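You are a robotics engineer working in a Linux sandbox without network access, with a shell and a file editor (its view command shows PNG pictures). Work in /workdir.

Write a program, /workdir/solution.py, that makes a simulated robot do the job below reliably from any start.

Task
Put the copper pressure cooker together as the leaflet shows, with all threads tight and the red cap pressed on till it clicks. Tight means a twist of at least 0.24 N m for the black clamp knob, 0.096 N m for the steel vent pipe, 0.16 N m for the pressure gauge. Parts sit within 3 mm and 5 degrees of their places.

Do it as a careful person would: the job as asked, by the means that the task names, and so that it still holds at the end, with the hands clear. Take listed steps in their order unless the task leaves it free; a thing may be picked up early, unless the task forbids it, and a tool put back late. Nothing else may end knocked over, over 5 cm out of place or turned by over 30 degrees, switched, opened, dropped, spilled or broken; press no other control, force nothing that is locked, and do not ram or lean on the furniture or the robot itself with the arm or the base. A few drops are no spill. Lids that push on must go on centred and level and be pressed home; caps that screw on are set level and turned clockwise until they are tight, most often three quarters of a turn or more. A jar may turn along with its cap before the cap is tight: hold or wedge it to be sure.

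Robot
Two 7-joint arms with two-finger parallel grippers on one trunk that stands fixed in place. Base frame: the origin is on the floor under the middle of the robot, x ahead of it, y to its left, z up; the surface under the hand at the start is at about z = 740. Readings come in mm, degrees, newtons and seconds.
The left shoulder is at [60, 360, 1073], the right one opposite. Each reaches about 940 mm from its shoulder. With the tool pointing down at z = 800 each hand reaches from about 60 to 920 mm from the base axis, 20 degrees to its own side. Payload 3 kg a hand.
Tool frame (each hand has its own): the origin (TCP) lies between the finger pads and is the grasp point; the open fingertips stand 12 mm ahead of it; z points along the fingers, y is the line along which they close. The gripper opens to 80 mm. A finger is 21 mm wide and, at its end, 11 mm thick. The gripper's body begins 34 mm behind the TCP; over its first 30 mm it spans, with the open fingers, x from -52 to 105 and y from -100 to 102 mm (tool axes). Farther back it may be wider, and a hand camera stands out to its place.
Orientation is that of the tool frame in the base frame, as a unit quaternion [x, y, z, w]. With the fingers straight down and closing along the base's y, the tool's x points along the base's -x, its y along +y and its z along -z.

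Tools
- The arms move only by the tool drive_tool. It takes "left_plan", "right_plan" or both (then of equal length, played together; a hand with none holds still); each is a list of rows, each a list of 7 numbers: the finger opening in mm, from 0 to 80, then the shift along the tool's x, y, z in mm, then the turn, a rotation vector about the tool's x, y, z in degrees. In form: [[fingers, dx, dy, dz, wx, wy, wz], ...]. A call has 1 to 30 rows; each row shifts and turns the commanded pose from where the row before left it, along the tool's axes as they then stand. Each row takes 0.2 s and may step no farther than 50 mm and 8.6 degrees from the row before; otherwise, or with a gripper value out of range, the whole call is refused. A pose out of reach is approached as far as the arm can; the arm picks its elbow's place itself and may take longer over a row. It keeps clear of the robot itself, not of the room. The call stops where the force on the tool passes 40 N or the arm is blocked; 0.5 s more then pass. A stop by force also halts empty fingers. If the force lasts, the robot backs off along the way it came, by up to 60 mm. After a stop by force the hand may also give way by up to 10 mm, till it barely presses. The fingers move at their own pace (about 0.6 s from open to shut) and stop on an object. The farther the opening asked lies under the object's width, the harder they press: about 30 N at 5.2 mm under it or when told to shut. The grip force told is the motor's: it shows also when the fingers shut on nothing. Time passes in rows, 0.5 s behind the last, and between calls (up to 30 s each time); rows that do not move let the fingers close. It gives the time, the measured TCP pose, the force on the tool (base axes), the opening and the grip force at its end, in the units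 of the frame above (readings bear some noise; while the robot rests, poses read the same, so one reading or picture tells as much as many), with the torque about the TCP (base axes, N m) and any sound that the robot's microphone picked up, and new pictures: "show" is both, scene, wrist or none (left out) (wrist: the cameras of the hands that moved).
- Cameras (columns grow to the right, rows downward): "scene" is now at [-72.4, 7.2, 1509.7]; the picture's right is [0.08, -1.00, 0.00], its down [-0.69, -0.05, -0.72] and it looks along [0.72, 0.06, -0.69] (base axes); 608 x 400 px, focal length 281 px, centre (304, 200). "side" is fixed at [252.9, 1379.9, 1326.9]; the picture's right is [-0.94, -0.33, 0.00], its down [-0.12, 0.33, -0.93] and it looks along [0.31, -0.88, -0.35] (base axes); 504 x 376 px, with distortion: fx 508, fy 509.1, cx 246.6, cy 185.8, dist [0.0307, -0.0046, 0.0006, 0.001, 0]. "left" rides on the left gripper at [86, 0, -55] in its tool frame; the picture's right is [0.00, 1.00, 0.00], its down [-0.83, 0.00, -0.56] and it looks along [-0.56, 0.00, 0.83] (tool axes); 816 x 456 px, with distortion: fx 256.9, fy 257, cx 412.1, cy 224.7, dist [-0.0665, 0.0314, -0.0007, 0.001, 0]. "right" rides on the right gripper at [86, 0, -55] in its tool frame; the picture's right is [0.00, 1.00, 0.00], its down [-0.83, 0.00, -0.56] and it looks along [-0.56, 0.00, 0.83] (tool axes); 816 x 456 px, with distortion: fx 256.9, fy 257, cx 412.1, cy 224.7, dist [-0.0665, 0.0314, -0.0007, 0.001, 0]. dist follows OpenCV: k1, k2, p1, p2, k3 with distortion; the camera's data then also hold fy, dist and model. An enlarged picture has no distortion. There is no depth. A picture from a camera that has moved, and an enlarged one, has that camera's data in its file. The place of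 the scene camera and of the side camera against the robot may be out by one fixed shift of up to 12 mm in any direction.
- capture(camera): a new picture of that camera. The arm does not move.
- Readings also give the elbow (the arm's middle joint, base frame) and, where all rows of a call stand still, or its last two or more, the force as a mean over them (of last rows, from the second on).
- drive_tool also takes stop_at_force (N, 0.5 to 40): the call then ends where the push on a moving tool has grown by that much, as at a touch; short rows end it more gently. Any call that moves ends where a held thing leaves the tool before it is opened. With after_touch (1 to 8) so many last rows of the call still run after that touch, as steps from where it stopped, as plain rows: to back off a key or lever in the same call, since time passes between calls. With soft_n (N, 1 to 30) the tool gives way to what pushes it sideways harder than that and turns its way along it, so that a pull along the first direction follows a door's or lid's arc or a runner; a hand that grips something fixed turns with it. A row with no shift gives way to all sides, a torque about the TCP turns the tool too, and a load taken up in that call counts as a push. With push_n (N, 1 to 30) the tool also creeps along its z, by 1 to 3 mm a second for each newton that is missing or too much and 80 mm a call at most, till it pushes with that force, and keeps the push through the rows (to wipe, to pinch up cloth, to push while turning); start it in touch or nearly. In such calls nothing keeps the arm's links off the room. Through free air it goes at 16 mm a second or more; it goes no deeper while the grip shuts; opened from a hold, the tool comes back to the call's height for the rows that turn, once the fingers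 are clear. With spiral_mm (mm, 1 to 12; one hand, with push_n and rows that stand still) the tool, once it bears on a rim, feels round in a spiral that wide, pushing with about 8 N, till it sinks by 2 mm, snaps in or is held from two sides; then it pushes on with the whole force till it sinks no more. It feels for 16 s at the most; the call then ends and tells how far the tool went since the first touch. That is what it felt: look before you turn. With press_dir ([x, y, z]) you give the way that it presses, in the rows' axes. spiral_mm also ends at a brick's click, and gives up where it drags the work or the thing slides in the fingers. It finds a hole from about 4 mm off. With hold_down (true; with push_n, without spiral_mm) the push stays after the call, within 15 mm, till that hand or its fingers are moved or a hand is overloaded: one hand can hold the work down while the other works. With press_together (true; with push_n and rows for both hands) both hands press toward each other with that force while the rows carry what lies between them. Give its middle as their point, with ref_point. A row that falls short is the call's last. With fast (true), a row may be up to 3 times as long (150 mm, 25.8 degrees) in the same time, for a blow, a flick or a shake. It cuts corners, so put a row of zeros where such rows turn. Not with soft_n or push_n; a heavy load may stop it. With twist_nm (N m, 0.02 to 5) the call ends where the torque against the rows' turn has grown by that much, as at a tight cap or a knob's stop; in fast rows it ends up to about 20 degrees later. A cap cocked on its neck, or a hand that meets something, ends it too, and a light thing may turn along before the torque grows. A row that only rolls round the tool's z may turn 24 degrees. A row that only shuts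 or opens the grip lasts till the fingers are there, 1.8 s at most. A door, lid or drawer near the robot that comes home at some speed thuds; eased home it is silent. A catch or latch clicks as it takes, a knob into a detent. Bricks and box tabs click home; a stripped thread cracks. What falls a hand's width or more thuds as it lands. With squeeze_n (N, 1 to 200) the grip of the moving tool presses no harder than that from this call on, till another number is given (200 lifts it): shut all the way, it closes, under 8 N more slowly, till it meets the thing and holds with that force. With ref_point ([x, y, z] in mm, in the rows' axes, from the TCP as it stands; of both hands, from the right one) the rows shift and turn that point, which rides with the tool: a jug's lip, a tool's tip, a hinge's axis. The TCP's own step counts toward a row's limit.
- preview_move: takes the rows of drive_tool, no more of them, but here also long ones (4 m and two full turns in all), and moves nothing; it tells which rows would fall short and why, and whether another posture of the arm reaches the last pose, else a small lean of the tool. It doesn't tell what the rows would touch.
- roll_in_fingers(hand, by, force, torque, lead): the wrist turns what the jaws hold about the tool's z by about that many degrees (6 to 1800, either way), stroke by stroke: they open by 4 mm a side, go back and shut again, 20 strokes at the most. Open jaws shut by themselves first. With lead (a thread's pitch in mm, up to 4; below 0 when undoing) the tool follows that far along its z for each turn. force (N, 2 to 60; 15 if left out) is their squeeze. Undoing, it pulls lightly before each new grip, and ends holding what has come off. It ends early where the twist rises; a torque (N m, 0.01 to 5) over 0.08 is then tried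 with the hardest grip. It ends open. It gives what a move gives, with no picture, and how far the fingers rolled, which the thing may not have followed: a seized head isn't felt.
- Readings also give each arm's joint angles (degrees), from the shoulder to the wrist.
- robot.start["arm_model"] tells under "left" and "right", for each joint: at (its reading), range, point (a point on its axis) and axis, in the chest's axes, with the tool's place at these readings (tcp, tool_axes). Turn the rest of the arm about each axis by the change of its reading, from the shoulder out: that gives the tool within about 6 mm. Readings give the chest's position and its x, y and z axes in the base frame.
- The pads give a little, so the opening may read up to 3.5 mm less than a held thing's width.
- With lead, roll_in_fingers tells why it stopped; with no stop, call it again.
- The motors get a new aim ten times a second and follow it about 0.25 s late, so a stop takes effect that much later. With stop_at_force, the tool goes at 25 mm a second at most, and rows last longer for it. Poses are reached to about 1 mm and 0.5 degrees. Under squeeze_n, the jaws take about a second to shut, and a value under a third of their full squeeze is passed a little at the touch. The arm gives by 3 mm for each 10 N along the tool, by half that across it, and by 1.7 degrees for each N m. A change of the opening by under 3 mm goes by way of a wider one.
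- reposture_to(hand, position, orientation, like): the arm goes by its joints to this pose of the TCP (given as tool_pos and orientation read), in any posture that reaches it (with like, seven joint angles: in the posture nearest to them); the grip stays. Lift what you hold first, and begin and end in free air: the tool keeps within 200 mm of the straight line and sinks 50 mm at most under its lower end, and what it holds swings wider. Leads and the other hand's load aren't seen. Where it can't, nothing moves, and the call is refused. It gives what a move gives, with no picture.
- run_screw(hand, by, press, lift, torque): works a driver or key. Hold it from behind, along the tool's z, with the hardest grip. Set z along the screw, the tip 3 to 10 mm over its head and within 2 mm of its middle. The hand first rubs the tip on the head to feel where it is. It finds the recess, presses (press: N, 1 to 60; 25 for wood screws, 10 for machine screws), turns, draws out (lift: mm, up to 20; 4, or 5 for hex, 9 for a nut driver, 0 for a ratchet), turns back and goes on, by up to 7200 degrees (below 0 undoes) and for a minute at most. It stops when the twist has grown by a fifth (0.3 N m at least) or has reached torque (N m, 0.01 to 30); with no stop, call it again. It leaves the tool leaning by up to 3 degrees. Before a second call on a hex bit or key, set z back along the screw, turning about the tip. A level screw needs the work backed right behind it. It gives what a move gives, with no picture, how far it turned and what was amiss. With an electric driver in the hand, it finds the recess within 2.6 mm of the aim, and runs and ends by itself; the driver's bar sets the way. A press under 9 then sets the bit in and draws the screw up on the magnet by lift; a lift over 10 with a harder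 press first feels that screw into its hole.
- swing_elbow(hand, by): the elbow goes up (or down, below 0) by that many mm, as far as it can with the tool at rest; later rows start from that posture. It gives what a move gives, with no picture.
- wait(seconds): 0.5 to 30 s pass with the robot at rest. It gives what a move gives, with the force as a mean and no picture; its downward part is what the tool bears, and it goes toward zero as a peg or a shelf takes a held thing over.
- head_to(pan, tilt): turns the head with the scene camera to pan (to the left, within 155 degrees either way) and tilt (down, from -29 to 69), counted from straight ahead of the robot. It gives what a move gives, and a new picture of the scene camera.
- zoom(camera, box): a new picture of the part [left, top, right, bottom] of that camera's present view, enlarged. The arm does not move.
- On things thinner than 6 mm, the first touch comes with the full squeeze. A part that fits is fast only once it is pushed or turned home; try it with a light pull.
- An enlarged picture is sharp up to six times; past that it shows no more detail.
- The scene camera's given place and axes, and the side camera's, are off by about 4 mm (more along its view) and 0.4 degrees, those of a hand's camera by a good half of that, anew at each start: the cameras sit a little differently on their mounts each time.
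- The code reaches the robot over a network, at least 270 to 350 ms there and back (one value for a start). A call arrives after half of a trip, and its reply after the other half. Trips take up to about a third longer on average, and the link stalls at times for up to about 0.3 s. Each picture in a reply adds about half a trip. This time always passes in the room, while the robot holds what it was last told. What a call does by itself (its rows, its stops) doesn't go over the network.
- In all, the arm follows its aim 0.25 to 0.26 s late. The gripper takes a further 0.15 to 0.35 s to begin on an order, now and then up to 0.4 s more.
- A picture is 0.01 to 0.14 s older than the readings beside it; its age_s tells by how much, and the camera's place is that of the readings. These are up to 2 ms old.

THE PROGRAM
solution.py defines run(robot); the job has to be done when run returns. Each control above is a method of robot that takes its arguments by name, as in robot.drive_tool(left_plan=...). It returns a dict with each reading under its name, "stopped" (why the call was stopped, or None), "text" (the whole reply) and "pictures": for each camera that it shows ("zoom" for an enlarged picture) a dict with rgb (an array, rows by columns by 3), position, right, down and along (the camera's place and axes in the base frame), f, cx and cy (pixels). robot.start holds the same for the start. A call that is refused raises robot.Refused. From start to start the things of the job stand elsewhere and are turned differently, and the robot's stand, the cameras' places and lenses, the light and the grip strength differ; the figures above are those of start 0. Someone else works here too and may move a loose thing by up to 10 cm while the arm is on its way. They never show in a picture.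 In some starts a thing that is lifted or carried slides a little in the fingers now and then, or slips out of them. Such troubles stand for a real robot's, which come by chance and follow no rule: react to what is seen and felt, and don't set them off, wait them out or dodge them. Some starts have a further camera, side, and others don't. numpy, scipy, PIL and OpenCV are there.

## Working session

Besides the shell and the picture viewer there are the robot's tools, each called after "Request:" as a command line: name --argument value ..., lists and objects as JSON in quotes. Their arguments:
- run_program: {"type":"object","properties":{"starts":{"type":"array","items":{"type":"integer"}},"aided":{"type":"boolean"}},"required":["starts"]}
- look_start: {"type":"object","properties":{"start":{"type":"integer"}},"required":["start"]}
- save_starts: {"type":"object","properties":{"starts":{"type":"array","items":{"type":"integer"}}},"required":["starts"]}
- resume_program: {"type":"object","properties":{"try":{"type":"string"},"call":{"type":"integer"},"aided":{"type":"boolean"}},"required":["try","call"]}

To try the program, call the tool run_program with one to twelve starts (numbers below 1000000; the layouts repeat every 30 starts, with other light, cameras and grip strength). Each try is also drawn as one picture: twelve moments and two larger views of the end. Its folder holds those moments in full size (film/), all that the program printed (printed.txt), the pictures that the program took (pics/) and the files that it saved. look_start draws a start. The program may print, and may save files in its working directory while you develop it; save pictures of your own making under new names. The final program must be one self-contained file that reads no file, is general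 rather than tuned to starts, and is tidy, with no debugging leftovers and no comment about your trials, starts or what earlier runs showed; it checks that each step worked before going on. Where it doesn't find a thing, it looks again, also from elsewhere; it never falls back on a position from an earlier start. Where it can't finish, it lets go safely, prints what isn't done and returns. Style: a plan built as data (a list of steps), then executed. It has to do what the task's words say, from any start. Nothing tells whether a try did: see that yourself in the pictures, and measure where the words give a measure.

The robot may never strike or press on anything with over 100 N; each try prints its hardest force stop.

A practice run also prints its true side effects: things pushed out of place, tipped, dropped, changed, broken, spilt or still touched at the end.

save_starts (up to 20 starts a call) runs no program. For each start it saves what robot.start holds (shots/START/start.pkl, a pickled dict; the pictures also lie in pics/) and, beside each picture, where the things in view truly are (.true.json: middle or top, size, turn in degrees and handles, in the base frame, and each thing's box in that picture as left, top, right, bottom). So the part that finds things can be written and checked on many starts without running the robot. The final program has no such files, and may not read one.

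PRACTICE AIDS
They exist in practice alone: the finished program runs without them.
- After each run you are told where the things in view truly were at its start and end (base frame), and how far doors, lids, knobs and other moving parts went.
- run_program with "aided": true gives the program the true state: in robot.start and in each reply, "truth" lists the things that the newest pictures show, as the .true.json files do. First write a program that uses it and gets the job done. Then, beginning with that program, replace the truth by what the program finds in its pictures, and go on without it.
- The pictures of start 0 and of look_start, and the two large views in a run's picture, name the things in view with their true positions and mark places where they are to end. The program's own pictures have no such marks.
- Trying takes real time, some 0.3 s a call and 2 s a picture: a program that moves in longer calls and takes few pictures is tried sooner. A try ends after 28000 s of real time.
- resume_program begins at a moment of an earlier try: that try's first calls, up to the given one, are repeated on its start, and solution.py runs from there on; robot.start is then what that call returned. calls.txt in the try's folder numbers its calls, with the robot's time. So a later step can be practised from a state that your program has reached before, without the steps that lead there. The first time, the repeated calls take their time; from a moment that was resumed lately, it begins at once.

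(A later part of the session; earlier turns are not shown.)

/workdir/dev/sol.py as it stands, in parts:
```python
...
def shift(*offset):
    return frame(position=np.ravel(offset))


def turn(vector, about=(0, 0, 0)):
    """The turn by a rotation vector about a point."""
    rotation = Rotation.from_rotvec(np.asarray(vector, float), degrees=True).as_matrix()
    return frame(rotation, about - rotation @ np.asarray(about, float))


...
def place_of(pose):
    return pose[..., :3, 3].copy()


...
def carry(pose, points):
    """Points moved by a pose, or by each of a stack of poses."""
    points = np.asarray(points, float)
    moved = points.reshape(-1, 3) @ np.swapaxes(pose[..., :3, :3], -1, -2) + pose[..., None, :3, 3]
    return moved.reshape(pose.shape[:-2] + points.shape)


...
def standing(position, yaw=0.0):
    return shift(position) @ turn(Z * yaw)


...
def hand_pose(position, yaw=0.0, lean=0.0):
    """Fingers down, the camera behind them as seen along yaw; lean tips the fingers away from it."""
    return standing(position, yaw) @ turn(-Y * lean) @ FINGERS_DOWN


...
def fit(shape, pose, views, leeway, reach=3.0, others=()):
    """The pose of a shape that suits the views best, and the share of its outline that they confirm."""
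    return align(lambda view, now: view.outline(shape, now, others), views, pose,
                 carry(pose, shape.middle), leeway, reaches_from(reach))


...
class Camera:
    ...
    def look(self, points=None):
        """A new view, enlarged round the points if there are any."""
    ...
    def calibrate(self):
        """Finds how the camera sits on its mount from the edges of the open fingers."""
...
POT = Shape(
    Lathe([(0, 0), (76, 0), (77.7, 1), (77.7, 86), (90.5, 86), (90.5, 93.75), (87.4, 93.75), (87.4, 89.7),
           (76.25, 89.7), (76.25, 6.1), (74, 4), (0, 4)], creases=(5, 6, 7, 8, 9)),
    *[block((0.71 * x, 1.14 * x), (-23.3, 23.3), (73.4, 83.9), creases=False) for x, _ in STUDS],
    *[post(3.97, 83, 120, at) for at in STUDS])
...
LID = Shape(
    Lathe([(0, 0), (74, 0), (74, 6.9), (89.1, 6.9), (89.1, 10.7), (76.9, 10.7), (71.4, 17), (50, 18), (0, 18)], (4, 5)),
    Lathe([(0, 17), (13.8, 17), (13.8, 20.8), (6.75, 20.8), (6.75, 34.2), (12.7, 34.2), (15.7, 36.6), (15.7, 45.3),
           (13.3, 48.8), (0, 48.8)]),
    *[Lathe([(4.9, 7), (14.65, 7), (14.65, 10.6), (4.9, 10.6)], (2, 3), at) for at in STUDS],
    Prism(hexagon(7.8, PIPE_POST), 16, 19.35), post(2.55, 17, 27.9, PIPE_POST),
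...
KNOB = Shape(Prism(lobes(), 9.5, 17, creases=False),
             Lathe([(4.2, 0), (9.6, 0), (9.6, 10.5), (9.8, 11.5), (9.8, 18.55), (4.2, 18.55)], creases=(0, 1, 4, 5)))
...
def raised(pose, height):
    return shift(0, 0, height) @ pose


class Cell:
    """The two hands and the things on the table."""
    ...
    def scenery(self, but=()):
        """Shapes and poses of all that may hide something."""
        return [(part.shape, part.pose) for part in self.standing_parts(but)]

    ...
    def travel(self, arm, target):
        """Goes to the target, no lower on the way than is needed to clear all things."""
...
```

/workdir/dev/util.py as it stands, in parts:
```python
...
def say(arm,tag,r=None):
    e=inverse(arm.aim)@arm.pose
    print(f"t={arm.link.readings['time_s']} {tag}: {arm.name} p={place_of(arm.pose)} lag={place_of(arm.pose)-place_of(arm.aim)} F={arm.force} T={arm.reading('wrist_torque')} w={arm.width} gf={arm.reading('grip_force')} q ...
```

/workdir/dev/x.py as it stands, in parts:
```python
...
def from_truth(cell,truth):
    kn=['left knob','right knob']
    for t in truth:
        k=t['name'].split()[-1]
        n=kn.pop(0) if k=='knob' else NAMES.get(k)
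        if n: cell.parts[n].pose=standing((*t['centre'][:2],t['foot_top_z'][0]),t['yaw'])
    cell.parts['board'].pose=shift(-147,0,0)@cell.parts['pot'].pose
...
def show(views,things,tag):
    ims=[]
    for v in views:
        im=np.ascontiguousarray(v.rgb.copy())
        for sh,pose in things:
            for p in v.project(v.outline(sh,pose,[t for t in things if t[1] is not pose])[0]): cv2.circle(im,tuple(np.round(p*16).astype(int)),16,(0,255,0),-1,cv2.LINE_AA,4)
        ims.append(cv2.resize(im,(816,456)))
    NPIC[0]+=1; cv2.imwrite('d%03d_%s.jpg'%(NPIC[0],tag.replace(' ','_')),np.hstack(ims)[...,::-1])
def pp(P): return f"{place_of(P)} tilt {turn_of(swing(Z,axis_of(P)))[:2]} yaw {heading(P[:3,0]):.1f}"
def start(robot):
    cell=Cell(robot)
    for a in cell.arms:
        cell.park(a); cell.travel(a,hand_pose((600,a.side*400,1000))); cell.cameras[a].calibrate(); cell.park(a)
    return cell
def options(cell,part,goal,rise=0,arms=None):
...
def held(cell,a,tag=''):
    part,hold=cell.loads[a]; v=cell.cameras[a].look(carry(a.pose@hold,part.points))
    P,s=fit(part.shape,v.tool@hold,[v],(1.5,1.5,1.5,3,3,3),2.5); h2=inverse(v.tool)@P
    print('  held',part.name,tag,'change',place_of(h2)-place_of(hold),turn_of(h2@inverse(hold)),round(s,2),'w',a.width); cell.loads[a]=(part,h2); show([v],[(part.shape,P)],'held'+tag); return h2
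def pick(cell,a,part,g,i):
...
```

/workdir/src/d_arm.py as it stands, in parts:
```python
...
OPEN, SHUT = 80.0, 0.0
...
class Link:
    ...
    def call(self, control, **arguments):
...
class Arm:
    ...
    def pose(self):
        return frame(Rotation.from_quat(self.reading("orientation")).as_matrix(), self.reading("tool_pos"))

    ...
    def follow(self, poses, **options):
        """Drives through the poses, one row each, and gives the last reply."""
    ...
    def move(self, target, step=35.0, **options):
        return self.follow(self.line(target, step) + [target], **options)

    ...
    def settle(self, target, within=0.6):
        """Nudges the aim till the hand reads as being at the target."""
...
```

```bash
cd /workdir && cat src/e_camera.py src/f_parts.py src/g_cell.py
```

```text
# ---------------------------------------------------------------------------------------------
# The hand and its camera
# ---------------------------------------------------------------------------------------------

TOLD_MOUNT = frame(Rotation.from_euler("xyz", [-34.2, 0, 90], degrees=True).as_matrix(), [85.6, 0, -54.4])
PAD_EDGES = np.array([[(9.31, 9.09, -4.5), (9.31, 9.09, 8.5)], [(8.0, 7.77, -5.92), (-8.0, 7.77, -5.92)],
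                      [(-8.78, 0.7, -5.15), (-8.84, 6.0, -5.27)], [(5.8, 1.0, 12.17), (5.89, 7.3, 12.28)],
                      [(9.36, 13.89, -4.5), (9.29, 13.78, 8.5)]])
PAD_MIDDLE = 3.7
PALM = block((-21, 21), (-102, 102), (-100, -33))
HAND_POINTS = np.concatenate([
    PALM.surface(8), block((-53, -29), (-17, 17), (-85, -43)).surface(8), cylinder(50, -240, -100).surface(16),
    carry(turn(X * 90), Prism([(20, -100), (90, -84), (108, -69), (89, -46), (72, -60), (20, -88)], -17, 17).surface(8))])
NARROWEST_ZOOM = 136


def finger_blocks(width):
    steps = [((0.0, 13.6), (-5.0, 12.5)), ((7.5, 19.0), (-13.0, -5.0)), ((11.0, 25.0), (-33.0, -13.0))]
    return [block((-9.3, 9.3), side * (width / 2 + np.array(ys)), zs) for side in (1, -1) for ys, zs in steps]


def finger_points(width):
    return Shape(*finger_blocks(width)).surface(4.5)


def pad_outline(pose):
    """Points and directions of the sharp edges of the open fingers."""
    ends = np.concatenate([(PAD_EDGES + Y * OPEN / 2) * [1, side, 1] for side in (1, -1)])
    along = np.linspace(0, 1, 12)[:, None, None]
    points = ends[:, 0] * (1 - along) + ends[:, 1] * along
    directions = np.broadcast_to(unit(ends[:, 1] - ends[:, 0]), points.shape)
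    return carry(pose, points.reshape(-1, 3)), directions.reshape(-1, 3) @ pose[:3, :3].T


class Camera:
    """The camera on one hand."""

    def __init__(self, arm):
        self.arm, self.mount, self.biases = arm, TOLD_MOUNT, []
        self.lens = arm.link.readings["pictures"][arm.name]
        self.picture_size = np.array(self.lens["rgb"].shape[1::-1])

    def picture(self, box=None):
        if box is None:
            return self.arm.link.call("capture", camera=self.arm.name)["pictures"][self.arm.name]
        return self.arm.link.call("zoom", camera=self.arm.name, box=box)["pictures"]["zoom"]

    def view_from(self, tool):
        """What the camera would frame with the hand at that pose."""
        return View(self.lens, tool @ self.mount, tool=tool)

    def box_round(self, points, tool):
        pixels = self.view_from(tool).project(points).clip(0, self.picture_size)
        shape = self.picture_size / self.picture_size[0]
        size = shape * np.clip((np.ptp(pixels, axis=0) / shape).max() + 6, NARROWEST_ZOOM, self.picture_size[0])
        corner = ((pixels.min(axis=0) + pixels.max(axis=0) - size) / 2).clip(0, self.picture_size - size)
        return [int(v) for v in (*corner, *(corner + size))]

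    def look(self, points=None):
        """A new view, enlarged round the points if there are any."""
        arm = self.arm
        picture = self.picture(None if points is None else self.box_round(points, arm.pose))
        axes = Rotation.from_matrix(np.array([picture["right"], picture["down"], picture["along"]]).T)
        told = frame(axes.as_matrix(), picture["position"]) @ inverse(TOLD_MOUNT)
        bias = np.r_[place_of(arm.pose) - place_of(told), turn_of(arm.pose @ inverse(told))]
        if not self.biases or np.abs(bias - self.biases[-1]).max() > 0.02:
            self.biases.append(bias)
        bias = np.median(self.biases, axis=0)
        tool = shift(bias[:3]) @ turn(bias[3:], place_of(told)) @ told
        hand = Shape(*finger_blocks(arm.width), PALM)
        return View(picture, tool @ self.mount, tool, [(hand, tool)])

    def calibrate(self):
        """Finds how the camera sits on its mount from the edges of the open fingers."""
        here = np.eye(4)
        points, directions = pad_outline(here)
        margin = lattice(*[(-7, 7)] * 3)
        both = View(self.picture(self.box_round((points[:, None] + margin).reshape(-1, 3), here)), self.mount)
        offsets = lattice(spread(8, 0.8), spread(8, 0.8), spread(15, 1.5)) @ self.mount[:3, :3].T
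        seeming = shift(offsets[both.match(points, directions, offsets, 1.0).argmax()])
        points = carry(seeming, points)
        views = [View(self.picture(self.box_round(points[side * points[:, 1] > 0], here)), self.mount) for side in (1, -1)]

        def outline(view, pose):
            edge, way = pad_outline(pose)
            return edge[view.frames(edge)], way[view.frames(edge)]

        seeming, support = align(outline, views, seeming, place_of(self.mount), (5, 5, 5, 0.1, 0.1, 0.3), reaches_from(1.5))
        if support < 0.5:
            raise Trouble(f"the {self.arm.name} camera does not make out its fingers")
        self.mount = inverse(seeming) @ self.mount


# ---------------------------------------------------------------------------------------------
# The parts. Each has its origin in the middle of its foot; the pot's handles and the lid's ears lie along x.
# ---------------------------------------------------------------------------------------------

STUDS = [(-110.0, 0.0), (110.0, 0.0)]
PIPE_POST, CAP_POST, GAUGE_POST = (-43.45, -30.45), (43.45, -30.45), (0.0, 53.0)
TURN_STEP = 15


def hexagon(radius, at):
    return toward(np.arange(30.0, 390, 60))[:, :2] * radius + at


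def post(radius, bottom, top, at):
    return Lathe([(0, bottom), (radius, bottom), (radius, top - 1), (radius - 1, top), (0, top)], at=at)


def lobes():
    angles = np.arange(0.0, 360, 10)
    return toward(angles)[:, :2] * (16.6 - 1.28 * np.cos(np.radians(6 * angles)))[:, None]


POT = Shape(
    Lathe([(0, 0), (76, 0), (77.7, 1), (77.7, 86), (90.5, 86), (90.5, 93.75), (87.4, 93.75), (87.4, 89.7),
           (76.25, 89.7), (76.25, 6.1), (74, 4), (0, 4)], creases=(5, 6, 7, 8, 9)),
    *[block((0.71 * x, 1.14 * x), (-23.3, 23.3), (73.4, 83.9), creases=False) for x, _ in STUDS],
    *[post(3.97, 83, 120, at) for at in STUDS])
TRIVET = Shape(block((-66.9, 66.9), (-1.5, 1.5), (0, 15.6)), block((-1.5, 1.5), (-66.9, 66.9), (0, 15.5)))
INSERT = Shape(Lathe([(0, 0), (70.9, 0), (71.7, 36), (70.1, 36), (69.3, 4.8), (3.95, 3), (3.95, 49), (9.85, 49),
                      (9.85, 61.3), (0, 61.3)], creases=(3, 4, 8)))
RING = Shape(Lathe([(76.4, 0), (85.5, 0), (85.5, 9.8), (76.4, 9.8)], creases=(2, 3)))
LID = Shape(
    Lathe([(0, 0), (74, 0), (74, 6.9), (89.1, 6.9), (89.1, 10.7), (76.9, 10.7), (71.4, 17), (50, 18), (0, 18)], (4, 5)),
    Lathe([(0, 17), (13.8, 17), (13.8, 20.8), (6.75, 20.8), (6.75, 34.2), (12.7, 34.2), (15.7, 36.6), (15.7, 45.3),
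           (13.3, 48.8), (0, 48.8)]),
    *[Lathe([(4.9, 7), (14.65, 7), (14.65, 10.6), (4.9, 10.6)], (2, 3), at) for at in STUDS],
    Prism(hexagon(7.8, PIPE_POST), 16, 19.35), post(2.55, 17, 27.9, PIPE_POST),
    Prism(hexagon(8.9, GAUGE_POST), 16, 19.45), post(4.7, 17, 28.7, GAUGE_POST),
    cylinder(10.9, 16, 19.5, CAP_POST, creases=(2,)), post(5.95, 17, 27.3, CAP_POST),
    unseen=[block((0.78 * x, 0.93 * x), (-12, 12), (6.6, 11.1)) for x, _ in STUDS])
KNOB = Shape(Prism(lobes(), 9.5, 17, creases=False),
             Lathe([(4.2, 0), (9.6, 0), (9.6, 10.5), (9.8, 11.5), (9.8, 18.55), (4.2, 18.55)], creases=(0, 1, 4, 5)))
PIPE = Shape(Lathe([(0, 0), (9.9, 0), (9.9, 11.2), (3.55, 11.2), (3.55, 30), (2.45, 31.85), (0, 31.85)], (1, 2, 3)))
CAP = Shape(Lathe([(0, 0), (10.3, 0), (10.3, 13.25), (6.1, 15.2), (0, 16)], creases=(1, 2)))
GAUGE = Shape(Lathe([(0, 0), (9.3, 0), (9.3, 9.9), (5.7, 12.45), (5.7, 33.55), (18.95, 33.55), (18.95, 45.05),
                     (16.85, 45.9), (0, 45.9)], creases=(1, 2, 3, 5, 6, 7)))
WEIGHT = Shape(Lathe([(0, 0), (13.3, 0), (13.3, 20.35), (5.75, 22.7), (5.75, 25.1), (0, 25.6)], (1, 2, 3, 4)))
BOARD = Shape(block((-155, 155), (-26, 26), (0, 7.6)), *[cylinder(2.25, 7, 13.3, (x, 0)) for x in range(-125, 150, 50)])


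@dataclass(eq=False)
class Grip:
    """A pose of the hand in a part's frame, the width between the pads, and how little it is liked."""
    pose: np.ndarray
    width: float
    cost: float


def grips(places, width, yaws=(0,), leans=(0, 8, 16, 25, 35, 45), cost=0.0):
    """Grips with the middle of the pads at one of the places, the first of which is the best."""
    return [Grip(hand_pose(place, yaw, lean) @ shift(0, 0, -PAD_MIDDLE), width, cost + rank + min(abs(lean), 90) / 8)
            for rank, place in enumerate(places) for yaw in yaws for lean in {*leans, *-np.array(leans)}]


@dataclass(eq=False)
class Part:
    name: str
    shape: Shape
    period: float = 360.0
    grips: list = field(default_factory=list)
    pose: np.ndarray = None
    base: "Part" = None

    def __post_init__(self):
        self.points = self.shape.surface(max(2.5, self.shape.size / 40))
        self.turns = np.array([turn(Z * angle) for angle in np.arange(0, 360, self.period)])

    @property
    def middle(self):
        return carry(self.pose, self.shape.middle)


def kit():
    """The things on the table, by name."""
    any_lean = (0, 8, 16, 25, 35, 45, 55, 70, 80, 90, 100, 110, 125, 135, 145, 155, 165, 180)

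    def round_grips(heights, width):
        return grips(np.outer(heights, Z), width, leans=any_lean)

    parts = [
        Part("pot", POT, 180), Part("board", BOARD, 180),
        Part("trivet", TRIVET, 90, grips([(0, 0, 19.5)], 24, yaws=(45,), leans=(0,))
             + grips([(15, 0, 19.5), (-15, 0, 19.5)], 3.5, cost=2)),
        Part("insert", INSERT, TURN_STEP, grips([(0, 0, 55)], 19.7) + grips([(0, 71, 33)], 1.6, yaws=(0, 180), cost=8)),
        Part("ring", RING, TURN_STEP, grips([(0, 81, 12.5)], 9, yaws=(0, 180))),
        Part("lid", LID, 360, grips([(0, 0, 41)], 31.4, yaws=range(0, 360, TURN_STEP), leans=(0, 8, 16, 25))),
        Part("left knob", KNOB, 60, round_grips((16, 13), 31.5)),
        Part("right knob", KNOB, 60, round_grips((16, 13), 31.5)),
        Part("vent pipe", PIPE, TURN_STEP, round_grips((11, 14, 6), 19.8)),
        Part("cap", CAP, TURN_STEP, round_grips((11.5, 14.5, 7), 20.6)),
        Part("gauge", GAUGE, TURN_STEP, round_grips((39.5,), 37.9)),
        Part("weight", WEIGHT, TURN_STEP, round_grips((14, 18, 10), 26.6))]
    return {part.name: part for part in parts}


# ---------------------------------------------------------------------------------------------
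# The work place: what stands where, and ways for the hands that keep clear of it
# ---------------------------------------------------------------------------------------------

GRIP_GAP = 4.5
LEAST_SLACK, LEAST_ROOM, TRAVEL_ROOM = 3.0, 1.0, 20.0


def raised(pose, height):
    return shift(0, 0, height) @ pose


class Cell:
    """The two hands and the things on the table."""

    def __init__(self, robot):
        self.link = Link(robot)
        self.arms = [Arm(self.link, name) for name in ("left", "right")]
        self.cameras = {arm: Camera(arm) for arm in self.arms}
        self.parts = kit()
        self.table = 740.0
        self.loads, self.busy = {}, None

    def standing_parts(self, but=()):
        held = [part for part, _ in self.loads.values()]
        return [part for part in self.parts.values() if part.pose is not None and part not in (*but, *held)]

    def scenery(self, but=()):
        """Shapes and poses of all that may hide something."""
        return [(part.shape, part.pose) for part in self.standing_parts(but)]

    def room(self, poses, points, but=(), within=8.0):
        """For each pose, how near the points that it carries come to the table or to a part."""
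        cloud = carry(np.reshape(poses, (-1, 4, 4)), points)
        least = np.minimum(cloud[..., 2].min(axis=1) - self.table, within)
        for part in self.standing_parts(but):
            corners = carry(part.pose, lattice(*part.shape.box.T))
            near = cloud[..., 2] < corners[:, 2].max() + within
            near[near] = ((cloud[near] > corners.min(axis=0) - within) & (cloud[near] < corners.max(axis=0) + within)).all(-1)
            if near.any():
                np.minimum.at(least, np.nonzero(near)[0], part.shape.distance(carry(inverse(part.pose), cloud[near]), within))
        return least

    def bulk(self, arm):
        """Points of a hand and of what it holds, in the tool's frame."""
        points = [HAND_POINTS, finger_points(max(arm.width, arm.opening))]
        if arm in self.loads:
            part, hold = self.loads[arm]
            points.append(carry(hold, part.points))
        return np.concatenate(points)

    def travel(self, arm, target):
        """Goes to the target, no lower on the way than is needed to clear all things."""
        straight, bulk = np.array([arm.aim, *arm.arc(arm.aim, target)]), self.bulk(arm)
        for level in straight[:, 2, 3].min() + np.arange(0, 400, 12):
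            way = straight.copy()
            way[:, 2, 3] = np.maximum(way[:, 2, 3], level)
            if self.room(way, bulk, within=TRAVEL_ROOM).min() >= TRAVEL_ROOM:
                break
        rows = []
        for pose in [*arm.within_reach(way), target]:
            rows += arm.line(pose, 45 if 0 < len(rows) and pose is not target else 25, rows[-1] if rows else None)
        if arm.follow(rows + [target])["stopped"]:
            raise Trouble(f"the {arm.name} hand was stopped on its way")

    def park(self, arm):
        home = hand_pose((430, arm.side * 520, self.table + 280))
        if np.linalg.norm(place_of(inverse(home) @ arm.aim)) > 10:
            self.travel(arm, home)

    def use(self, arm):
        self.busy = arm
        for other in self.arms:
            if other is not arm:
                self.park(other)

    def pose_costs(self, arm, poses, opening, but=()):
        """How awkward each of these hand poses is to come down to; infinite where it can't be done."""
        joints, slack = arm.kinematics.solve(np.concatenate([poses, raised(poses, 70)]))
        slack = slack.reshape(2, -1).min(axis=0)
        costs = np.where(slack >= LEAST_SLACK, (14 - slack).clip(0) / 4, np.inf)
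        costs += np.abs(joints[:len(poses), 6] - arm.kinematics.limits[6].mean()) / 200
        points = np.concatenate([HAND_POINTS, finger_points(opening)])
        for height in (0, 15, 35, 60):
            fine = np.isfinite(costs)
            if fine.any():
                room = self.room(raised(poses[fine], height), points, but)
                costs[fine] += np.where(room >= LEAST_ROOM, (4 - room).clip(0) / 3, np.inf)
        return costs

    def viewpoints(self, part, count, arms):
        """An arm, and poses of its hand from which the camera sees a part from different sides."""
        yaws, leans, heights = lattice(np.arange(-180, 180, 30), (0, 15, 35), (95, 150)).T
        target, points = part.middle, carry(part.pose, part.points[::max(len(part.points) // 40, 1)])
        poses = np.array([hand_pose(target + Z * (height + part.shape.size / 10) - toward(yaw) * (20 + 1.5 * lean), yaw, lean)
                          for yaw, lean, height in zip(yaws, leans, heights)])
        best = (np.inf, None, [])
        for arm in arms:
            costs = self.pose_costs(arm, poses, OPEN) + leans / 15 + heights / 50
            costs[self.room(poses, self.bulk(arm), within=TRAVEL_ROOM) < TRAVEL_ROOM] = np.inf
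            for i in np.flatnonzero(np.isfinite(costs)):
                costs[i] += 10 * np.mean(~self.cameras[arm].view_from(poses[i]).sees(points, self.scenery([part])))
            total, chosen = 2.0 * (arm is not self.busy), []
            for _ in range(count):
                i = costs.argmin()
                total, chosen = total + costs[i], chosen + [poses[i]]
                costs = costs + (75 - np.abs(wrap(yaws - yaws[i]))).clip(0) / 10
            best = min(best, (total, arm, chosen), key=lambda option: option[0])
        if best[1] is None:
            raise Trouble(f"no hand can get a look at the {part.name}")
        return best[1:]
```

```bash
cd /workdir && cat dev/util.py dev/x.py dev/e7.py dev/data.py dev/build.sh
```

```text
# ---- dev helpers
import pickle, time, sys
np.set_printoptions(precision=2, suppress=True, linewidth=220)
LOG=[]
def say(arm,tag,r=None):
    e=inverse(arm.aim)@arm.pose
    print(f"t={arm.link.readings['time_s']} {tag}: {arm.name} p={place_of(arm.pose)} lag={place_of(arm.pose)-place_of(arm.aim)} F={arm.force} T={arm.reading('wrist_torque')} w={arm.width} gf={arm.reading('grip_force')} q={arm.reading('joint angles').round()}"+(f" extra={[l for l in r['text'].splitlines() if not l.startswith(('left_','right_','time_s','chest','head','left joints allow','right joints allow'))]}" if r else ''))

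# ---- experiment helpers
NAMES={'pot':'pot','trivet':'trivet','insert':'insert','ring':'ring','lid':'lid','weight':'weight','pipe':'vent pipe','cap':'cap','gauge':'gauge'}
def from_truth(cell,truth):
    kn=['left knob','right knob']
    for t in truth:
        k=t['name'].split()[-1]
        n=kn.pop(0) if k=='knob' else NAMES.get(k)
        if n: cell.parts[n].pose=standing((*t['centre'][:2],t['foot_top_z'][0]),t['yaw'])
    cell.parts['board'].pose=shift(-147,0,0)@cell.parts['pot'].pose
NPIC=[0]
def show(views,things,tag):
    ims=[]
    for v in views:
        im=np.ascontiguousarray(v.rgb.copy())
        for sh,pose in things:
            for p in v.project(v.outline(sh,pose,[t for t in things if t[1] is not pose])[0]): cv2.circle(im,tuple(np.round(p*16).astype(int)),16,(0,255,0),-1,cv2.LINE_AA,4)
        ims.append(cv2.resize(im,(816,456)))
    NPIC[0]+=1; cv2.imwrite('d%03d_%s.jpg'%(NPIC[0],tag.replace(' ','_')),np.hstack(ims)[...,::-1])
def pp(P): return f"{place_of(P)} tilt {turn_of(swing(Z,axis_of(P)))[:2]} yaw {heading(P[:3,0]):.1f}"
def start(robot):
    cell=Cell(robot)
    for a in cell.arms:
        cell.park(a); cell.travel(a,hand_pose((600,a.side*400,1000))); cell.cameras[a].calibrate(); cell.park(a)
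    return cell
def options(cell,part,goal,rise=0,arms=None):
    best=(np.inf,)
    for g in sorted(part.grips,key=lambda g:g.cost):
        if g.cost>=best[0]: break
        for a in arms or cell.arms:
            P=part.pose@part.turns@g.pose; c=cell.pose_costs(a,P,g.width+2*GRIP_GAP)
            if not np.isfinite(c.min()): continue
            for r in np.arange(0,rise+.1,2)[::1] if rise<10 else np.arange(rise-16,rise,2):
                Q=raised(goal,r)@part.turns@g.pose; d=cell.pose_costs(a,Q,g.width+5,but=[part])
                if g.cost+c.min()+d.min()+r/4<best[0]: best=(g.cost+c.min()+d.min()+r/4,a,g,c.argmin(),d.argmin(),r)
    print(part.name,'option',best[0],best[1].name,pp(best[2].pose),best[3:]); return best[1:]
def look_fit(cell,a,part,lee,reach,views,tag,pts=None):
    views.append(cell.cameras[a].look(carry(part.pose,part.points) if pts is None else pts))
    part.pose,s=fit(part.shape,part.pose,views,lee,reach,cell.scenery([part])); print('  fit',part.name,tag,pp(part.pose),round(s,2)); return s
def held(cell,a,tag=''):
    part,hold=cell.loads[a]; v=cell.cameras[a].look(carry(a.pose@hold,part.points))
    P,s=fit(part.shape,v.tool@hold,[v],(1.5,1.5,1.5,3,3,3),2.5); h2=inverse(v.tool)@P
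    print('  held',part.name,tag,'change',place_of(h2)-place_of(hold),turn_of(h2@inverse(hold)),round(s,2),'w',a.width); cell.loads[a]=(part,h2); show([v],[(part.shape,P)],'held'+tag); return h2
def pick(cell,a,part,g,i):
    cell.use(a); part.pose=part.pose@part.turns[i]; a.opening=OPEN; views=[]
    cell.travel(a,raised(part.pose@g.pose,110)); look_fit(cell,a,part,(3,3,.5,.5,.5,3),4,views,'high')
    a.opening=g.width+2*GRIP_GAP
    a.move(raised(part.pose@g.pose,40)); look_fit(cell,a,part,(3,3,.5,.5,.5,3),2,views,'low'); show(views,[(part.shape,part.pose)],'pick')
    T=part.pose@g.pose; a.settle(raised(T,20),.6); r=a.move(raised(a.aim,-20),5,stop_at_force=8); a.settle(T); say(a,'down',r)
    r=a.set_fingers(SHUT); say(a,'shut',r)
    cell.loads[a]=(part,inverse(a.pose)@part.pose)
    r=a.move(raised(a.aim,30),8); a.hold_still(4); say(a,'lifted',r); held(cell,a)
def hover(cell,a,goal_fn,j,height,base,pts_fn):
    part,hold=cell.loads[a]; views=[]
    cell.travel(a,raised(goal_fn()@part.turns[j]@inverse(hold),height+50))
    sc=cell.scenery([base])
    for h in (height,None):
        v=cell.cameras[a].look(pts_fn()); v.blinds.append((part.shape,v.tool@hold)); views.append(v)
        if h is None: v=cell.cameras[a].look(); v.blinds.append((part.shape,v.tool@hold)); views.append(v)
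        base.pose,s=fit(base.shape,base.pose,views,(2,2,.5,.3,.3,1.5),2.5,sc); print('  fit',base.name,pp(base.pose),round(s,2))
        if h is None: hold=held(cell,a,'hover')
        T=raised(goal_fn()@part.turns[j]@inverse(hold),height); a.move(T); a.settle(T)
    show(views,[(base.shape,base.pose),(part.shape,views[-1].tool@hold)],'hover'); say(a,'hover'); print('   part-goal',place_of(a.pose@hold)-place_of(goal_fn()))
def release(cell,a,gap=5):
    part,hold=cell.loads.pop(a); part.pose=a.pose@hold
    r=a.set_fingers(a.width+gap); say(a,'open',r); r=a.move(raised(a.aim,60),10); say(a,'up',r); a.opening=OPEN
def inspect_(cell,a,part,goal,tag):
    views=[]; a,poses=cell.viewpoints(part,2,cell.arms); cell.use(a); a.opening=OPEN
    for T in poses: cell.travel(a,T); views.append(cell.cameras[a].look(carry(goal,part.points)))
    P,s=fit(part.shape,part.pose,views,(3,3,3,3,3,4),4,cell.scenery([part])); part.pose=P
    print('CHECK',part.name,tag,pp(P),'vs goal',place_of(P)-place_of(goal),round(s,2)); show(views,[(part.shape,P)]+cell.scenery([part])[:1],'check')
def run(robot):
    cell=start(robot); from_truth(cell,robot.start['truth']); P=cell.parts; pot=P['pot']
    for name,z,rise,height in (('trivet',4.7,44,100),('insert',21,0,85),('ring',89.7,4,15),('lid',93.5,0,22)):
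        part=P[name]; goal=lambda:pot.pose@shift(0,0,z)
        if name=='ring':
            a=cell.arms[0]; cell.use(a); cell.travel(a,hand_pose((720,500,1000))); from_truth2=[t for t in cell.link.call('capture',camera='left')['truth'] if 'ring' in t['name']][0]; part.pose=standing((*from_truth2['centre'][:2],740))
        a,g,i,j,r=options(cell,part,goal(),rise)
        pick(cell,a,part,g,i); hover(cell,a,goal,j,height,pot,lambda:carry(pot.pose,pot.points))
        hold=cell.loads[a][1]; left=(a.pose@hold)[2,3]-goal()[2,3]
        if left-r>12: rr=a.move(raised(a.aim,-(left-r-8)),4,stop_at_force=5); say(a,'down',rr); a.settle(raised(goal()@part.turns[j]@inverse(hold),r+8)); left=r+8
        rr=a.move(raised(a.aim,-(left-r+(0 if name=='trivet' else 3))),1,stop_at_force=4); say(a,'touch',rr); print('   part-goal',place_of(a.pose@hold)-place_of(goal()))
        release(cell,a,8 if name=='trivet' else 5)
        if name=='trivet': part.pose=goal()
        inspect_(cell,a,part,goal(),'')
    for a in cell.arms: cell.park(a)
import sys,pickle; sys.path.insert(0,'/workdir/dev')
from sol import *
np.set_printoptions(precision=2, suppress=True, linewidth=200)
NOM=frame(Rotation.from_euler('xyz',[-34.2,0,90],degrees=True).as_matrix(),[85.6,0,-54.4])
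MOUNTS=pickle.load(open('/workdir/dev/mounts.pkl','rb'))
def told(pic):
    return frame(Rotation.from_matrix(np.array([pic['right'],pic['down'],pic['along']]).T).as_matrix(),pic['position'])@inverse(NOM)
def tools(E):
    d=np.median([np.r_[turn_of(e['pose']@inverse(told(e['pic']))),place_of(e['pose'])-place_of(told(e['pic']))] for e in E],0)
    for e in E:
        t=told(e['pic']); e['tool']=shift(d[3:])@turn(d[:3],place_of(t))@t
    return d
def load6(s):
    D=pickle.load(open(f'/workdir/runs/006_start{s}/log.pkl','rb'))
    for h in ('left','right'): tools([e for e in D['log'] if e['hand']==h])
    return D
def grid(ims,cols,out,sc=1):
    ims=[cv2.resize(i,None,fx=sc,fy=sc,interpolation=cv2.INTER_AREA if sc<1 else cv2.INTER_CUBIC) if sc!=1 else i for i in ims]
    H=max(i.shape[0] for i in ims); W=max(i.shape[1] for i in ims); rows=-(-len(ims)//cols)
    g=np.zeros((rows*H,cols*W,3),np.uint8)
    for k,im in enumerate(ims): g[(k//cols)*H:(k//cols)*H+im.shape[0],(k%cols)*W:(k%cols)*W+im.shape[1]]=im
    cv2.imwrite(out,g[...,::-1])
def dots(im,px,col=(0,255,0),r=1):
    for p in px:
        if np.abs(p).max()<5000: cv2.circle(im,tuple(np.round(p*16).astype(int)),int(r*16),col,-1,cv2.LINE_AA,4)
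    return im
def load7(path='/workdir/runs/007_start0/log.pkl'):
    D=pickle.load(open(path,'rb')); out=[]
    for e in D['log']:
        v=View(dict(rgb=e['rgb'],f=e['focal'][0],fy=e['focal'][1],cx=e['c'][0]+.5,cy=e['c'][1]+.5),e['camera'],e['tool'],[(Shape(*finger_blocks(e['width']),block((-35,35),(-102,102),(-100,-34))),e['tool'])])
        v.tag=e['tag']; v.at=np.array(e['centre'],float); out.append(v)
    return out
def label(im,t):
    im=im.copy(); cv2.putText(im,str(t),(4,22),0,0.8,(255,255,0),2); return im
#!/bin/bash
# build.sh [experiment.py]: solution.py from src, with an experiment appended if given
cd /workdir; cat src/*.py > dev/sol.py; cat src/*.py "$@" > solution.py; python3 -m py_compile solution.py
```

```bash
cd /workdir && ls runs runs/012_start0 | head -60; tail -40 runs/012_start0/printed.txt; tail -5 runs/012_start0/calls.txt; cat dev/e8.py; ls v | tail -20
```

```text
runs:
002_start0
003_start0
004_start0
005_start0
006_start0
006_start1
006_start17
006_start2
006_start3
006_start4
007_start0
008_start0
009_start0
010_start0
011_start0
012_start0

runs/012_start0:
calls.txt
d001_pick.jpg
d002_held.jpg
d003_heldhover.jpg
d004_hover.jpg
d005_check.jpg
d006_pick.jpg
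d007_held.jpg
d008_heldhover.jpg
d009_hover.jpg
d010_check.jpg
d011_pick.jpg
d012_held.jpg
d013_heldhover.jpg
d014_hover.jpg
d015_check.jpg
d016_pick.jpg
d017_held.jpg
d018_heldhover.jpg
d019_hover.jpg
d020_check.jpg
film
film.png
pics
printed.txt
solution.py
t=143.0 touch: right p=[739.  145.5 819.1] lag=[0. 0. 0.] F=[-1.   0.7  0.2] T=[-0.02  0.02  0.01] w=18.9 gf=29.5 q=[ 27.  67.  15.  59.  -3.  32. -28.] extra=["stopped in row 12 (right hand): the force on the tool changed by as much as was asked; the commanded pose now lies on the row's line, as far along as the tool got"]
   part-goal [-0.61  1.26 -0.17]
t=145.2 open: right p=[739.  145.5 819.1] lag=[0. 0. 0.] F=[ 0.  -0.1 -0.5] T=[ 0.    0.   -0.01] w=23.9 gf=0.0 q=[ 27.  67.  15.  59.  -3.  32. -28.] extra=[]
t=147.5 up: right p=[740.6 145.1 878.7] lag=[ 1.07 -0.27 -0.27] F=[ 0.  -0.4  0.2] T=[0.01 0.01 0.01] w=23.9 gf=0.2 q=[ 26.  61.  16.  62.  -3.  36. -27.] extra=[]
CHECK insert  [739.81 147.   761.4 ] tilt [-0.44  0.24] yaw 59.8 vs goal [-0.57  1.36  0.34] 0.62
ring option 1.2278035085407333 left [-0.  81.  16.2] tilt [  0. 180.] yaw 180.0 (np.int64(22), np.int64(2), np.float64(4.0))
  fit ring high [751.65 482.78 740.09] tilt [-0.16  0.03] yaw -30.0 0.7
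  fit ring low [751.65 482.79 740.23] tilt [-0.15  0.09] yaw -30.0 0.69
t=185.7 down: left p=[792.2 552.7 756.2] lag=[-0.03 -0.41  0.16] F=[-0.5  0.1 -0.3] T=[-0.02  0.01 -0.05] w=17.9 gf=0.1 q=[-10.  64.  -8.  66.   9.  51. -49.] extra=[]
t=187.7 shut: left p=[792.2 552.7 756.1] lag=[-0.02 -0.27  0.04] F=[0.1 0.7 1.3] T=[-0.12  0.01 -0.03] w=7.9 gf=30.0 q=[-10.  64.  -8.  66.   9.  51. -49.] extra=[]
t=191.2 lifted: left p=[791.7 553.  786.4] lag=[-0.21  0.03  0.17] F=[0.4 0.5 0. ] T=[ 0.03 -0.04 -0.02] w=7.9 gf=30.4 q=[-10.  60.  -8.  68.   9.  53. -49.] extra=[]
  held ring  change [ 0.8  -0.12  0.45] [ 0.17 -0.32  0.  ] 0.7 w 7.9
  fit pot [739.82 145.82 740.12] tilt [0.09 0.31] yaw -90.0 0.62
  fit pot [739.47 145.72 739.88] tilt [0.03 0.45] yaw -90.0 0.56
  held ring hover change [0.02 0.1  0.13] [-0.11  0.21 -0.  ] 0.73 w 7.9
t=209.5 hover: left p=[810.7 185.8 861. ] lag=[ 0.03 -0.1  -0.01] F=[-0.7  0.2 -1.4] T=[ 0.01 -0.06 -0.01] w=7.9 gf=30.2 q=[ 13.  56.  -0.  63.   0.  62. -47.]
   part-goal [-0.12  0.87 14.88]
t=213.5 touch: left p=[809.3 185.6 847. ] lag=[-0.91 -0.2  -0.09] F=[ 0.7  0.7 -0.5] T=[-0.02  0.12  0.02] w=7.9 gf=29.6 q=[ 13.  57.  -0.  64.   1.  60. -47.] extra=[]
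   part-goal [-1.17 -0.11  1.27]
t=215.6 open: left p=[809.3 185.5 847. ] lag=[-0.61 -0.2  -0.06] F=[0.4 0.1 0.3] T=[ 0.02  0.02 -0.02] w=13.1 gf=0.1 q=[ 13.  57.  -0.  63.   0.  60. -47.] extra=[]
t=217.8 up: left p=[808.7 185.9 906.1] lag=[-0.81  0.13 -0.64] F=[0.8 0.  0.4] T=[ 0.03 -0.01  0.01] w=13.1 gf=0.0 q=[ 13.  52.  -0.  63.   0.  65. -47.] extra=[]
CHECK ring  [739.3  145.82 829.84] tilt [-0.29  0.02] yaw -59.6 vs goal [-0.86  0.15  0.26] 0.79
lid option 2.6596000173256633 right [ 0.51 -0.88 44.56] tilt [-142.03  -82.  ] yaw 120.0 (np.int64(0), np.int64(0), np.float64(0.0))
  fit lid high [ 701.07 -266.2   739.97] tilt [-0.    0.08] yaw 127.2 0.89
  fit lid low [ 701.18 -266.24  740.11] tilt [-0.09  0.05] yaw 127.1 0.87
t=257.8 down: right p=[ 701.6 -265.1  784.7] lag=[ 0.32 -0.54 -0.09] F=[ 0.2 -1.   0.5] T=[ 0.01 -0.02  0.  ] w=40.2 gf=0.1 q=[  3.  46.   9.  94. -26.  54. -39.] extra=[]
t=259.8 shut: right p=[ 701.6 -263.9  784.9] lag=[0.21 0.44 0.07] F=[-1.   0.5  1.9] T=[-0.13 -0.28  0.02] w=31.6 gf=29.8 q=[  3.  46.   9.  94. -26.  53. -39.] extra=[]
t=263.4 lifted: right p=[ 703.2 -264.5  814.2] lag=[ 0.81 -0.07 -0.3 ] F=[ 0.3  0.1 -5.2] T=[ 0.01  0.01 -0.03] w=31.5 gf=30.4 q=[  3.  43.  10.  94. -25.  56. -40.] extra=[]
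  held lid  change [-0.32  0.57 -0.12] [-0.25 -0.22  0.2 ] 0.76 w 31.5
  fit pot [739.37 145.08 739.87] tilt [0.02 0.45] yaw -89.9 0.0
  fit pot [739.39 144.99 739.83] tilt [-0.03  0.44] yaw -90.2 0.81
  held lid hover change [-0.04  0.05 -0.03] [ 0.09 -0.02  0.09] 0.8 w 31.5
t=279.1 hover: right p=[738.3 144.6 899.8] lag=[-0.6   0.01 -0.21] F=[-0.3 -0.1 -5. ] T=[ 0.02  0.07 -0.03] w=31.5 gf=30.2 q=[  21.   68.   35.   48.  -39.   57. -160.]
   part-goal [-0.43  0.4  21.72]
t=281.1 down: right p=[738.6 146.2 887.9] lag=[-0.2   1.07  1.07] F=[-0.2 -0.4 -4.2] T=[-0.01  0.02  0.03] w=31.5 gf=30.1 q=[  21.   69.   34.   47.  -39.   56. -160.] extra=[]
t=286.6 touch: right p=[738.4 144.1 878.7] lag=[0. 0. 0.] F=[ 0.8 -1.1 -2.9] T=[ 0.15  0.03 -0.05] w=31.5 gf=29.8 q=[  21.   69.   34.   48.  -40.   55. -160.] extra=["stopped in row 10 (right hand): the force on the tool changed by as much as was asked; the commanded pose now lies on the row's line, as far along as the tool got"]
   part-goal [-0.24 -0.08  0.63]
t=288.8 open: right p=[738.4 144.1 878.7] lag=[0. 0. 0.] F=[ 0.  -0.6  0.1] T=[ 0.01 -0.01  0.01] w=36.5 gf=0.0 q=[  21.   69.   34.   48.  -39.   55. -160.] extra=[]
t=291.1 up: right p=[737.7 143.8 938.3] lag=[-0.47 -0.2  -0.27] F=[-0.1 -0.3  0.6] T=[-0.02  0.   -0.02] w=36.5 gf=0.1 q=[  21.   64.   35.   48.  -38.   60. -161.] extra=[]
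CHECK lid  [739.98 145.3  833.99] tilt [-0.01  0.21] yaw -90.4 vs goal [-0.13  0.27  0.66] 0.78
148 304.1 s drive_tool
149 304.5 s zoom
150 308.9 s drive_tool
151 309.2 s zoom
152 315.6 s drive_tool
def run(robot):
    cell=Cell(robot); a=cell.arms[0]; cell.park(cell.arms[1]); 
    np.set_printoptions(precision=1,sign=' ',floatmode='fixed')
    for T in (hand_pose((740,146,900),-45),hand_pose((820,60,900),-20,12)):
        cell.travel(a,T); a.hold_still(3)
        def e(): return np.r_[place_of(a.pose)-place_of(T)]
        def q(): return a.reading('joint angles')
        print('start',e(),q())
        for ax in (Y,X,Z):
            out=[]
            for k in [*range(1,11),*range(9,-11,-1),*range(-9,1)]:
                a.follow([shift(ax*k*.3)@T]*3); out.append(e()@ax)
            print(ax,np.array(out))
        print('return from offsets')
        for d in ((0,0,6),(0,0,6),(0,0,6),(4,4,6),(4,4,6),(4,4,6),(-4,-4,6),(-4,-4,6),(4,-4,6),(4,-4,6),(0,0,20),(0,0,20)):
            a.follow([shift(d)@T]*2+[T]*3); print(d,e(),turn_of(a.pose@inverse(T)),q()); 
        r=cell.link.call('wait',seconds=3); print('waited',e())
        for opt in ({},{'stop_at_force':4},{'stop_at_force':4}):
            out=[]
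            for k in range(1,7):
                a.follow([raised(T,-2*k+1),raised(T,-2*k)],**opt); out.append(e()+[0,0,2*k])
            print(opt,*out)
            a.follow([T]*3); print(e())
m.png
m2.png
scenes.png
```

View /workdir/start0/pics/000_scene.png

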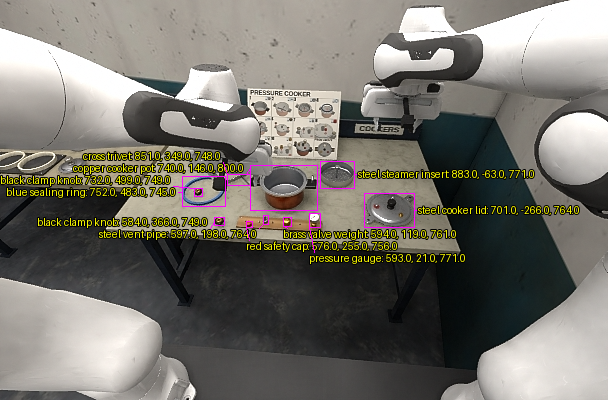

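```bash
cd /workdir && cat >> dev/x.py <<'EOF'
def resume(robot,start=0):
    s0=pickle.load(open(f'/workdir/shots/{start}/start.pkl','rb'))
    print('start keys',[k for k in robot.start if not k.startswith(('left_','right_'))])
    for k,v in s0.items():
        if k not in robot.start or (k=='pictures'): robot.start[k]=v
    cell=Cell(robot)
    for a in cell.arms:
        a.opening=OPEN; cell.cameras[a].calibrate(); print(a.name,'mount',place_of(cell.cameras[a].mount))
    return cell
def truth(cell,cam='scene',only=None):
    T=cell.link.call('capture',camera=cam)['truth']
    for t in T:
        if only and any(o in t['name'] for o in only): print('   TRUTH',{k:v for k,v in t.items() if k not in ('box',)})
    return T
EOF
cat > dev/e9.py <<'EOF'
def run(robot):
    cell=resume(robot); P=cell.parts
    from_truth(cell,pickle.load(open('/workdir/shots/0/start.pkl','rb')).get('truth') or __import__('json').load(open('/workdir/shots/0/pics/000_scene.true.json')))
    pot,lid=P['pot'],P['lid']
    pot.pose=standing((740,145.5,740),-90); lid.pose=standing((739.98,145.3,834),-90.4)
    for n,z in (('trivet',4.7),('insert',21.3),('ring',89.8)): P[n].pose=raised(pot.pose,z)
    for k in ('left knob','right knob'): print(k,pp(P[k].pose))
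    part=min((P['left knob'],P['right knob']),key=lambda p:p.pose[0,3])
    goal=lambda:pot.pose@shift(-110,0,118)
    a=cell.arms[0]
    a,g,i,j,r=options(cell,part,goal(),0,[a])
    pick(cell,a,part,g,i)
    hold=cell.loads[a][1]
    T=hand_pose((740,255.5,740+120+25+20),60); cell.travel(a,T)
    v=cell.cameras[a].look(carry(pot.pose,[(-135,-30,100),(-85,30,125),(-135,30,100),(-85,-30,125)])); v.blinds.append((part.shape,v.tool@hold))
    v2=cell.cameras[a].look(); v2.blinds.append((part.shape,v.tool@hold))
    pot.pose,s=fit(POT,pot.pose,[v,v2],(2,2,.3,.3,.3,1),2.5,cell.scenery([pot])); print('pot',pp(pot.pose),s)
    show([v,v2],[(POT,pot.pose),(LID,lid.pose),(KNOB,v.tool@hold)],'stud')
    hold=held(cell,a,'over')
    stud=carry(pot.pose,(-110,0,120)); print('stud',stud)
    T=a.aim.copy(); T[:3,3]+=stud+Z*4-place_of(T@hold); a.move(T,8); a.settle(T,.4); say(a,'hover'); print('  part-stud',place_of(a.pose@hold)-stud)
    r=a.move(raised(a.aim,-14),1,stop_at_force=4); say(a,'touch',r); print('  part-stud',place_of(a.pose@hold)-stud)
    v=cell.cameras[a].look(carry(a.pose@hold,part.points)); show([v],[(POT,pot.pose),(KNOB,v.tool@hold)],'touch')
    for k in range(5):
        r=a.follow([a.aim@turn(Z*20*n) for n in (1,2)],push_n=5,twist_nm=0.25); say(a,'turn %d'%k,r); print('  part-stud',place_of(a.pose@hold)-stud)
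        if r['stopped']: break
    v=cell.cameras[a].look(carry(a.pose@hold,part.points)); show([v],[(POT,pot.pose),(KNOB,v.tool@hold)],'turned')
    truth(cell,'left',['knob','pot','lid'])
EOF
python3 - <<'EOF'
import pickle,json
s=pickle.load(open('/workdir/shots/0/start.pkl','rb')); print(list(s))
import os; print(os.listdir('/workdir/shots/0/pics'))
print(open('/workdir/shots/0/pics/000_scene.true.json').read()[:600])
EOF
dev/build.sh dev/util.py dev/x.py dev/e9.py
```

```text
['stopped', 'text', 'time_s', 'left_tool_pos', 'left_orientation', 'left_ft_force', 'left_wrist_torque', 'left_grip_width', 'left_grip_force', 'left_joint angles', 'left_elbow', 'right_tool_pos', 'right_orientation', 'right_ft_force', 'right_wrist_torque', 'right_grip_width', 'right_grip_force', 'right_joint angles', 'right_elbow', 'chest position', 'chest axes', 'head pan, tilt', 'pictures', 'arm_model']
['000_scene.png', '000_left.json', '000_left.png', '000_side.true.json', '000_scene.json', '000_scene.true.json', '000_right.true.json', '000_right.png', '000_left.true.json', '000_side.json', '000_right.json', '000_side.png']
{"time_s": 0.0, "things": [{"name": "copper cooker pot", "centre": [740.0, 146.0, 800.0], "size": [252.0, 181.0, 120.0], "yaw": -90.0, "tilt": 0, "foot_top_z": [740.0, 860.0], "box": [250, 165, 317, 210]}, {"name": "cross trivet", "centre": [851.0, 349.0, 748.0], "size": [134.0, 134.0, 16.0], "yaw": -47.0, "tilt": 0, "foot_top_z": [740.0, 756.0], "box": [227, 174, 250, 185]}, {"name": "steel steamer insert", "centre": [883.0, -63.0, 771.0], "size": [144.0, 144.0, 62.0], "yaw": -103.0, "tilt": 0, "foot_top_z": [740.0, 802.0], "box": [320, 161, 354, 188]}, {"name": "blue sealing ring", "centre":
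```

```bash
cd /workdir && sed -i "s#    from_truth(cell,pickle.load.*#    from_truth(cell,__import__('json').load(open('/workdir/shots/0/pics/000_scene.true.json'))['things'])#" dev/e9.py && dev/build.sh dev/util.py dev/x.py dev/e9.py
```

```text
(no output)
```

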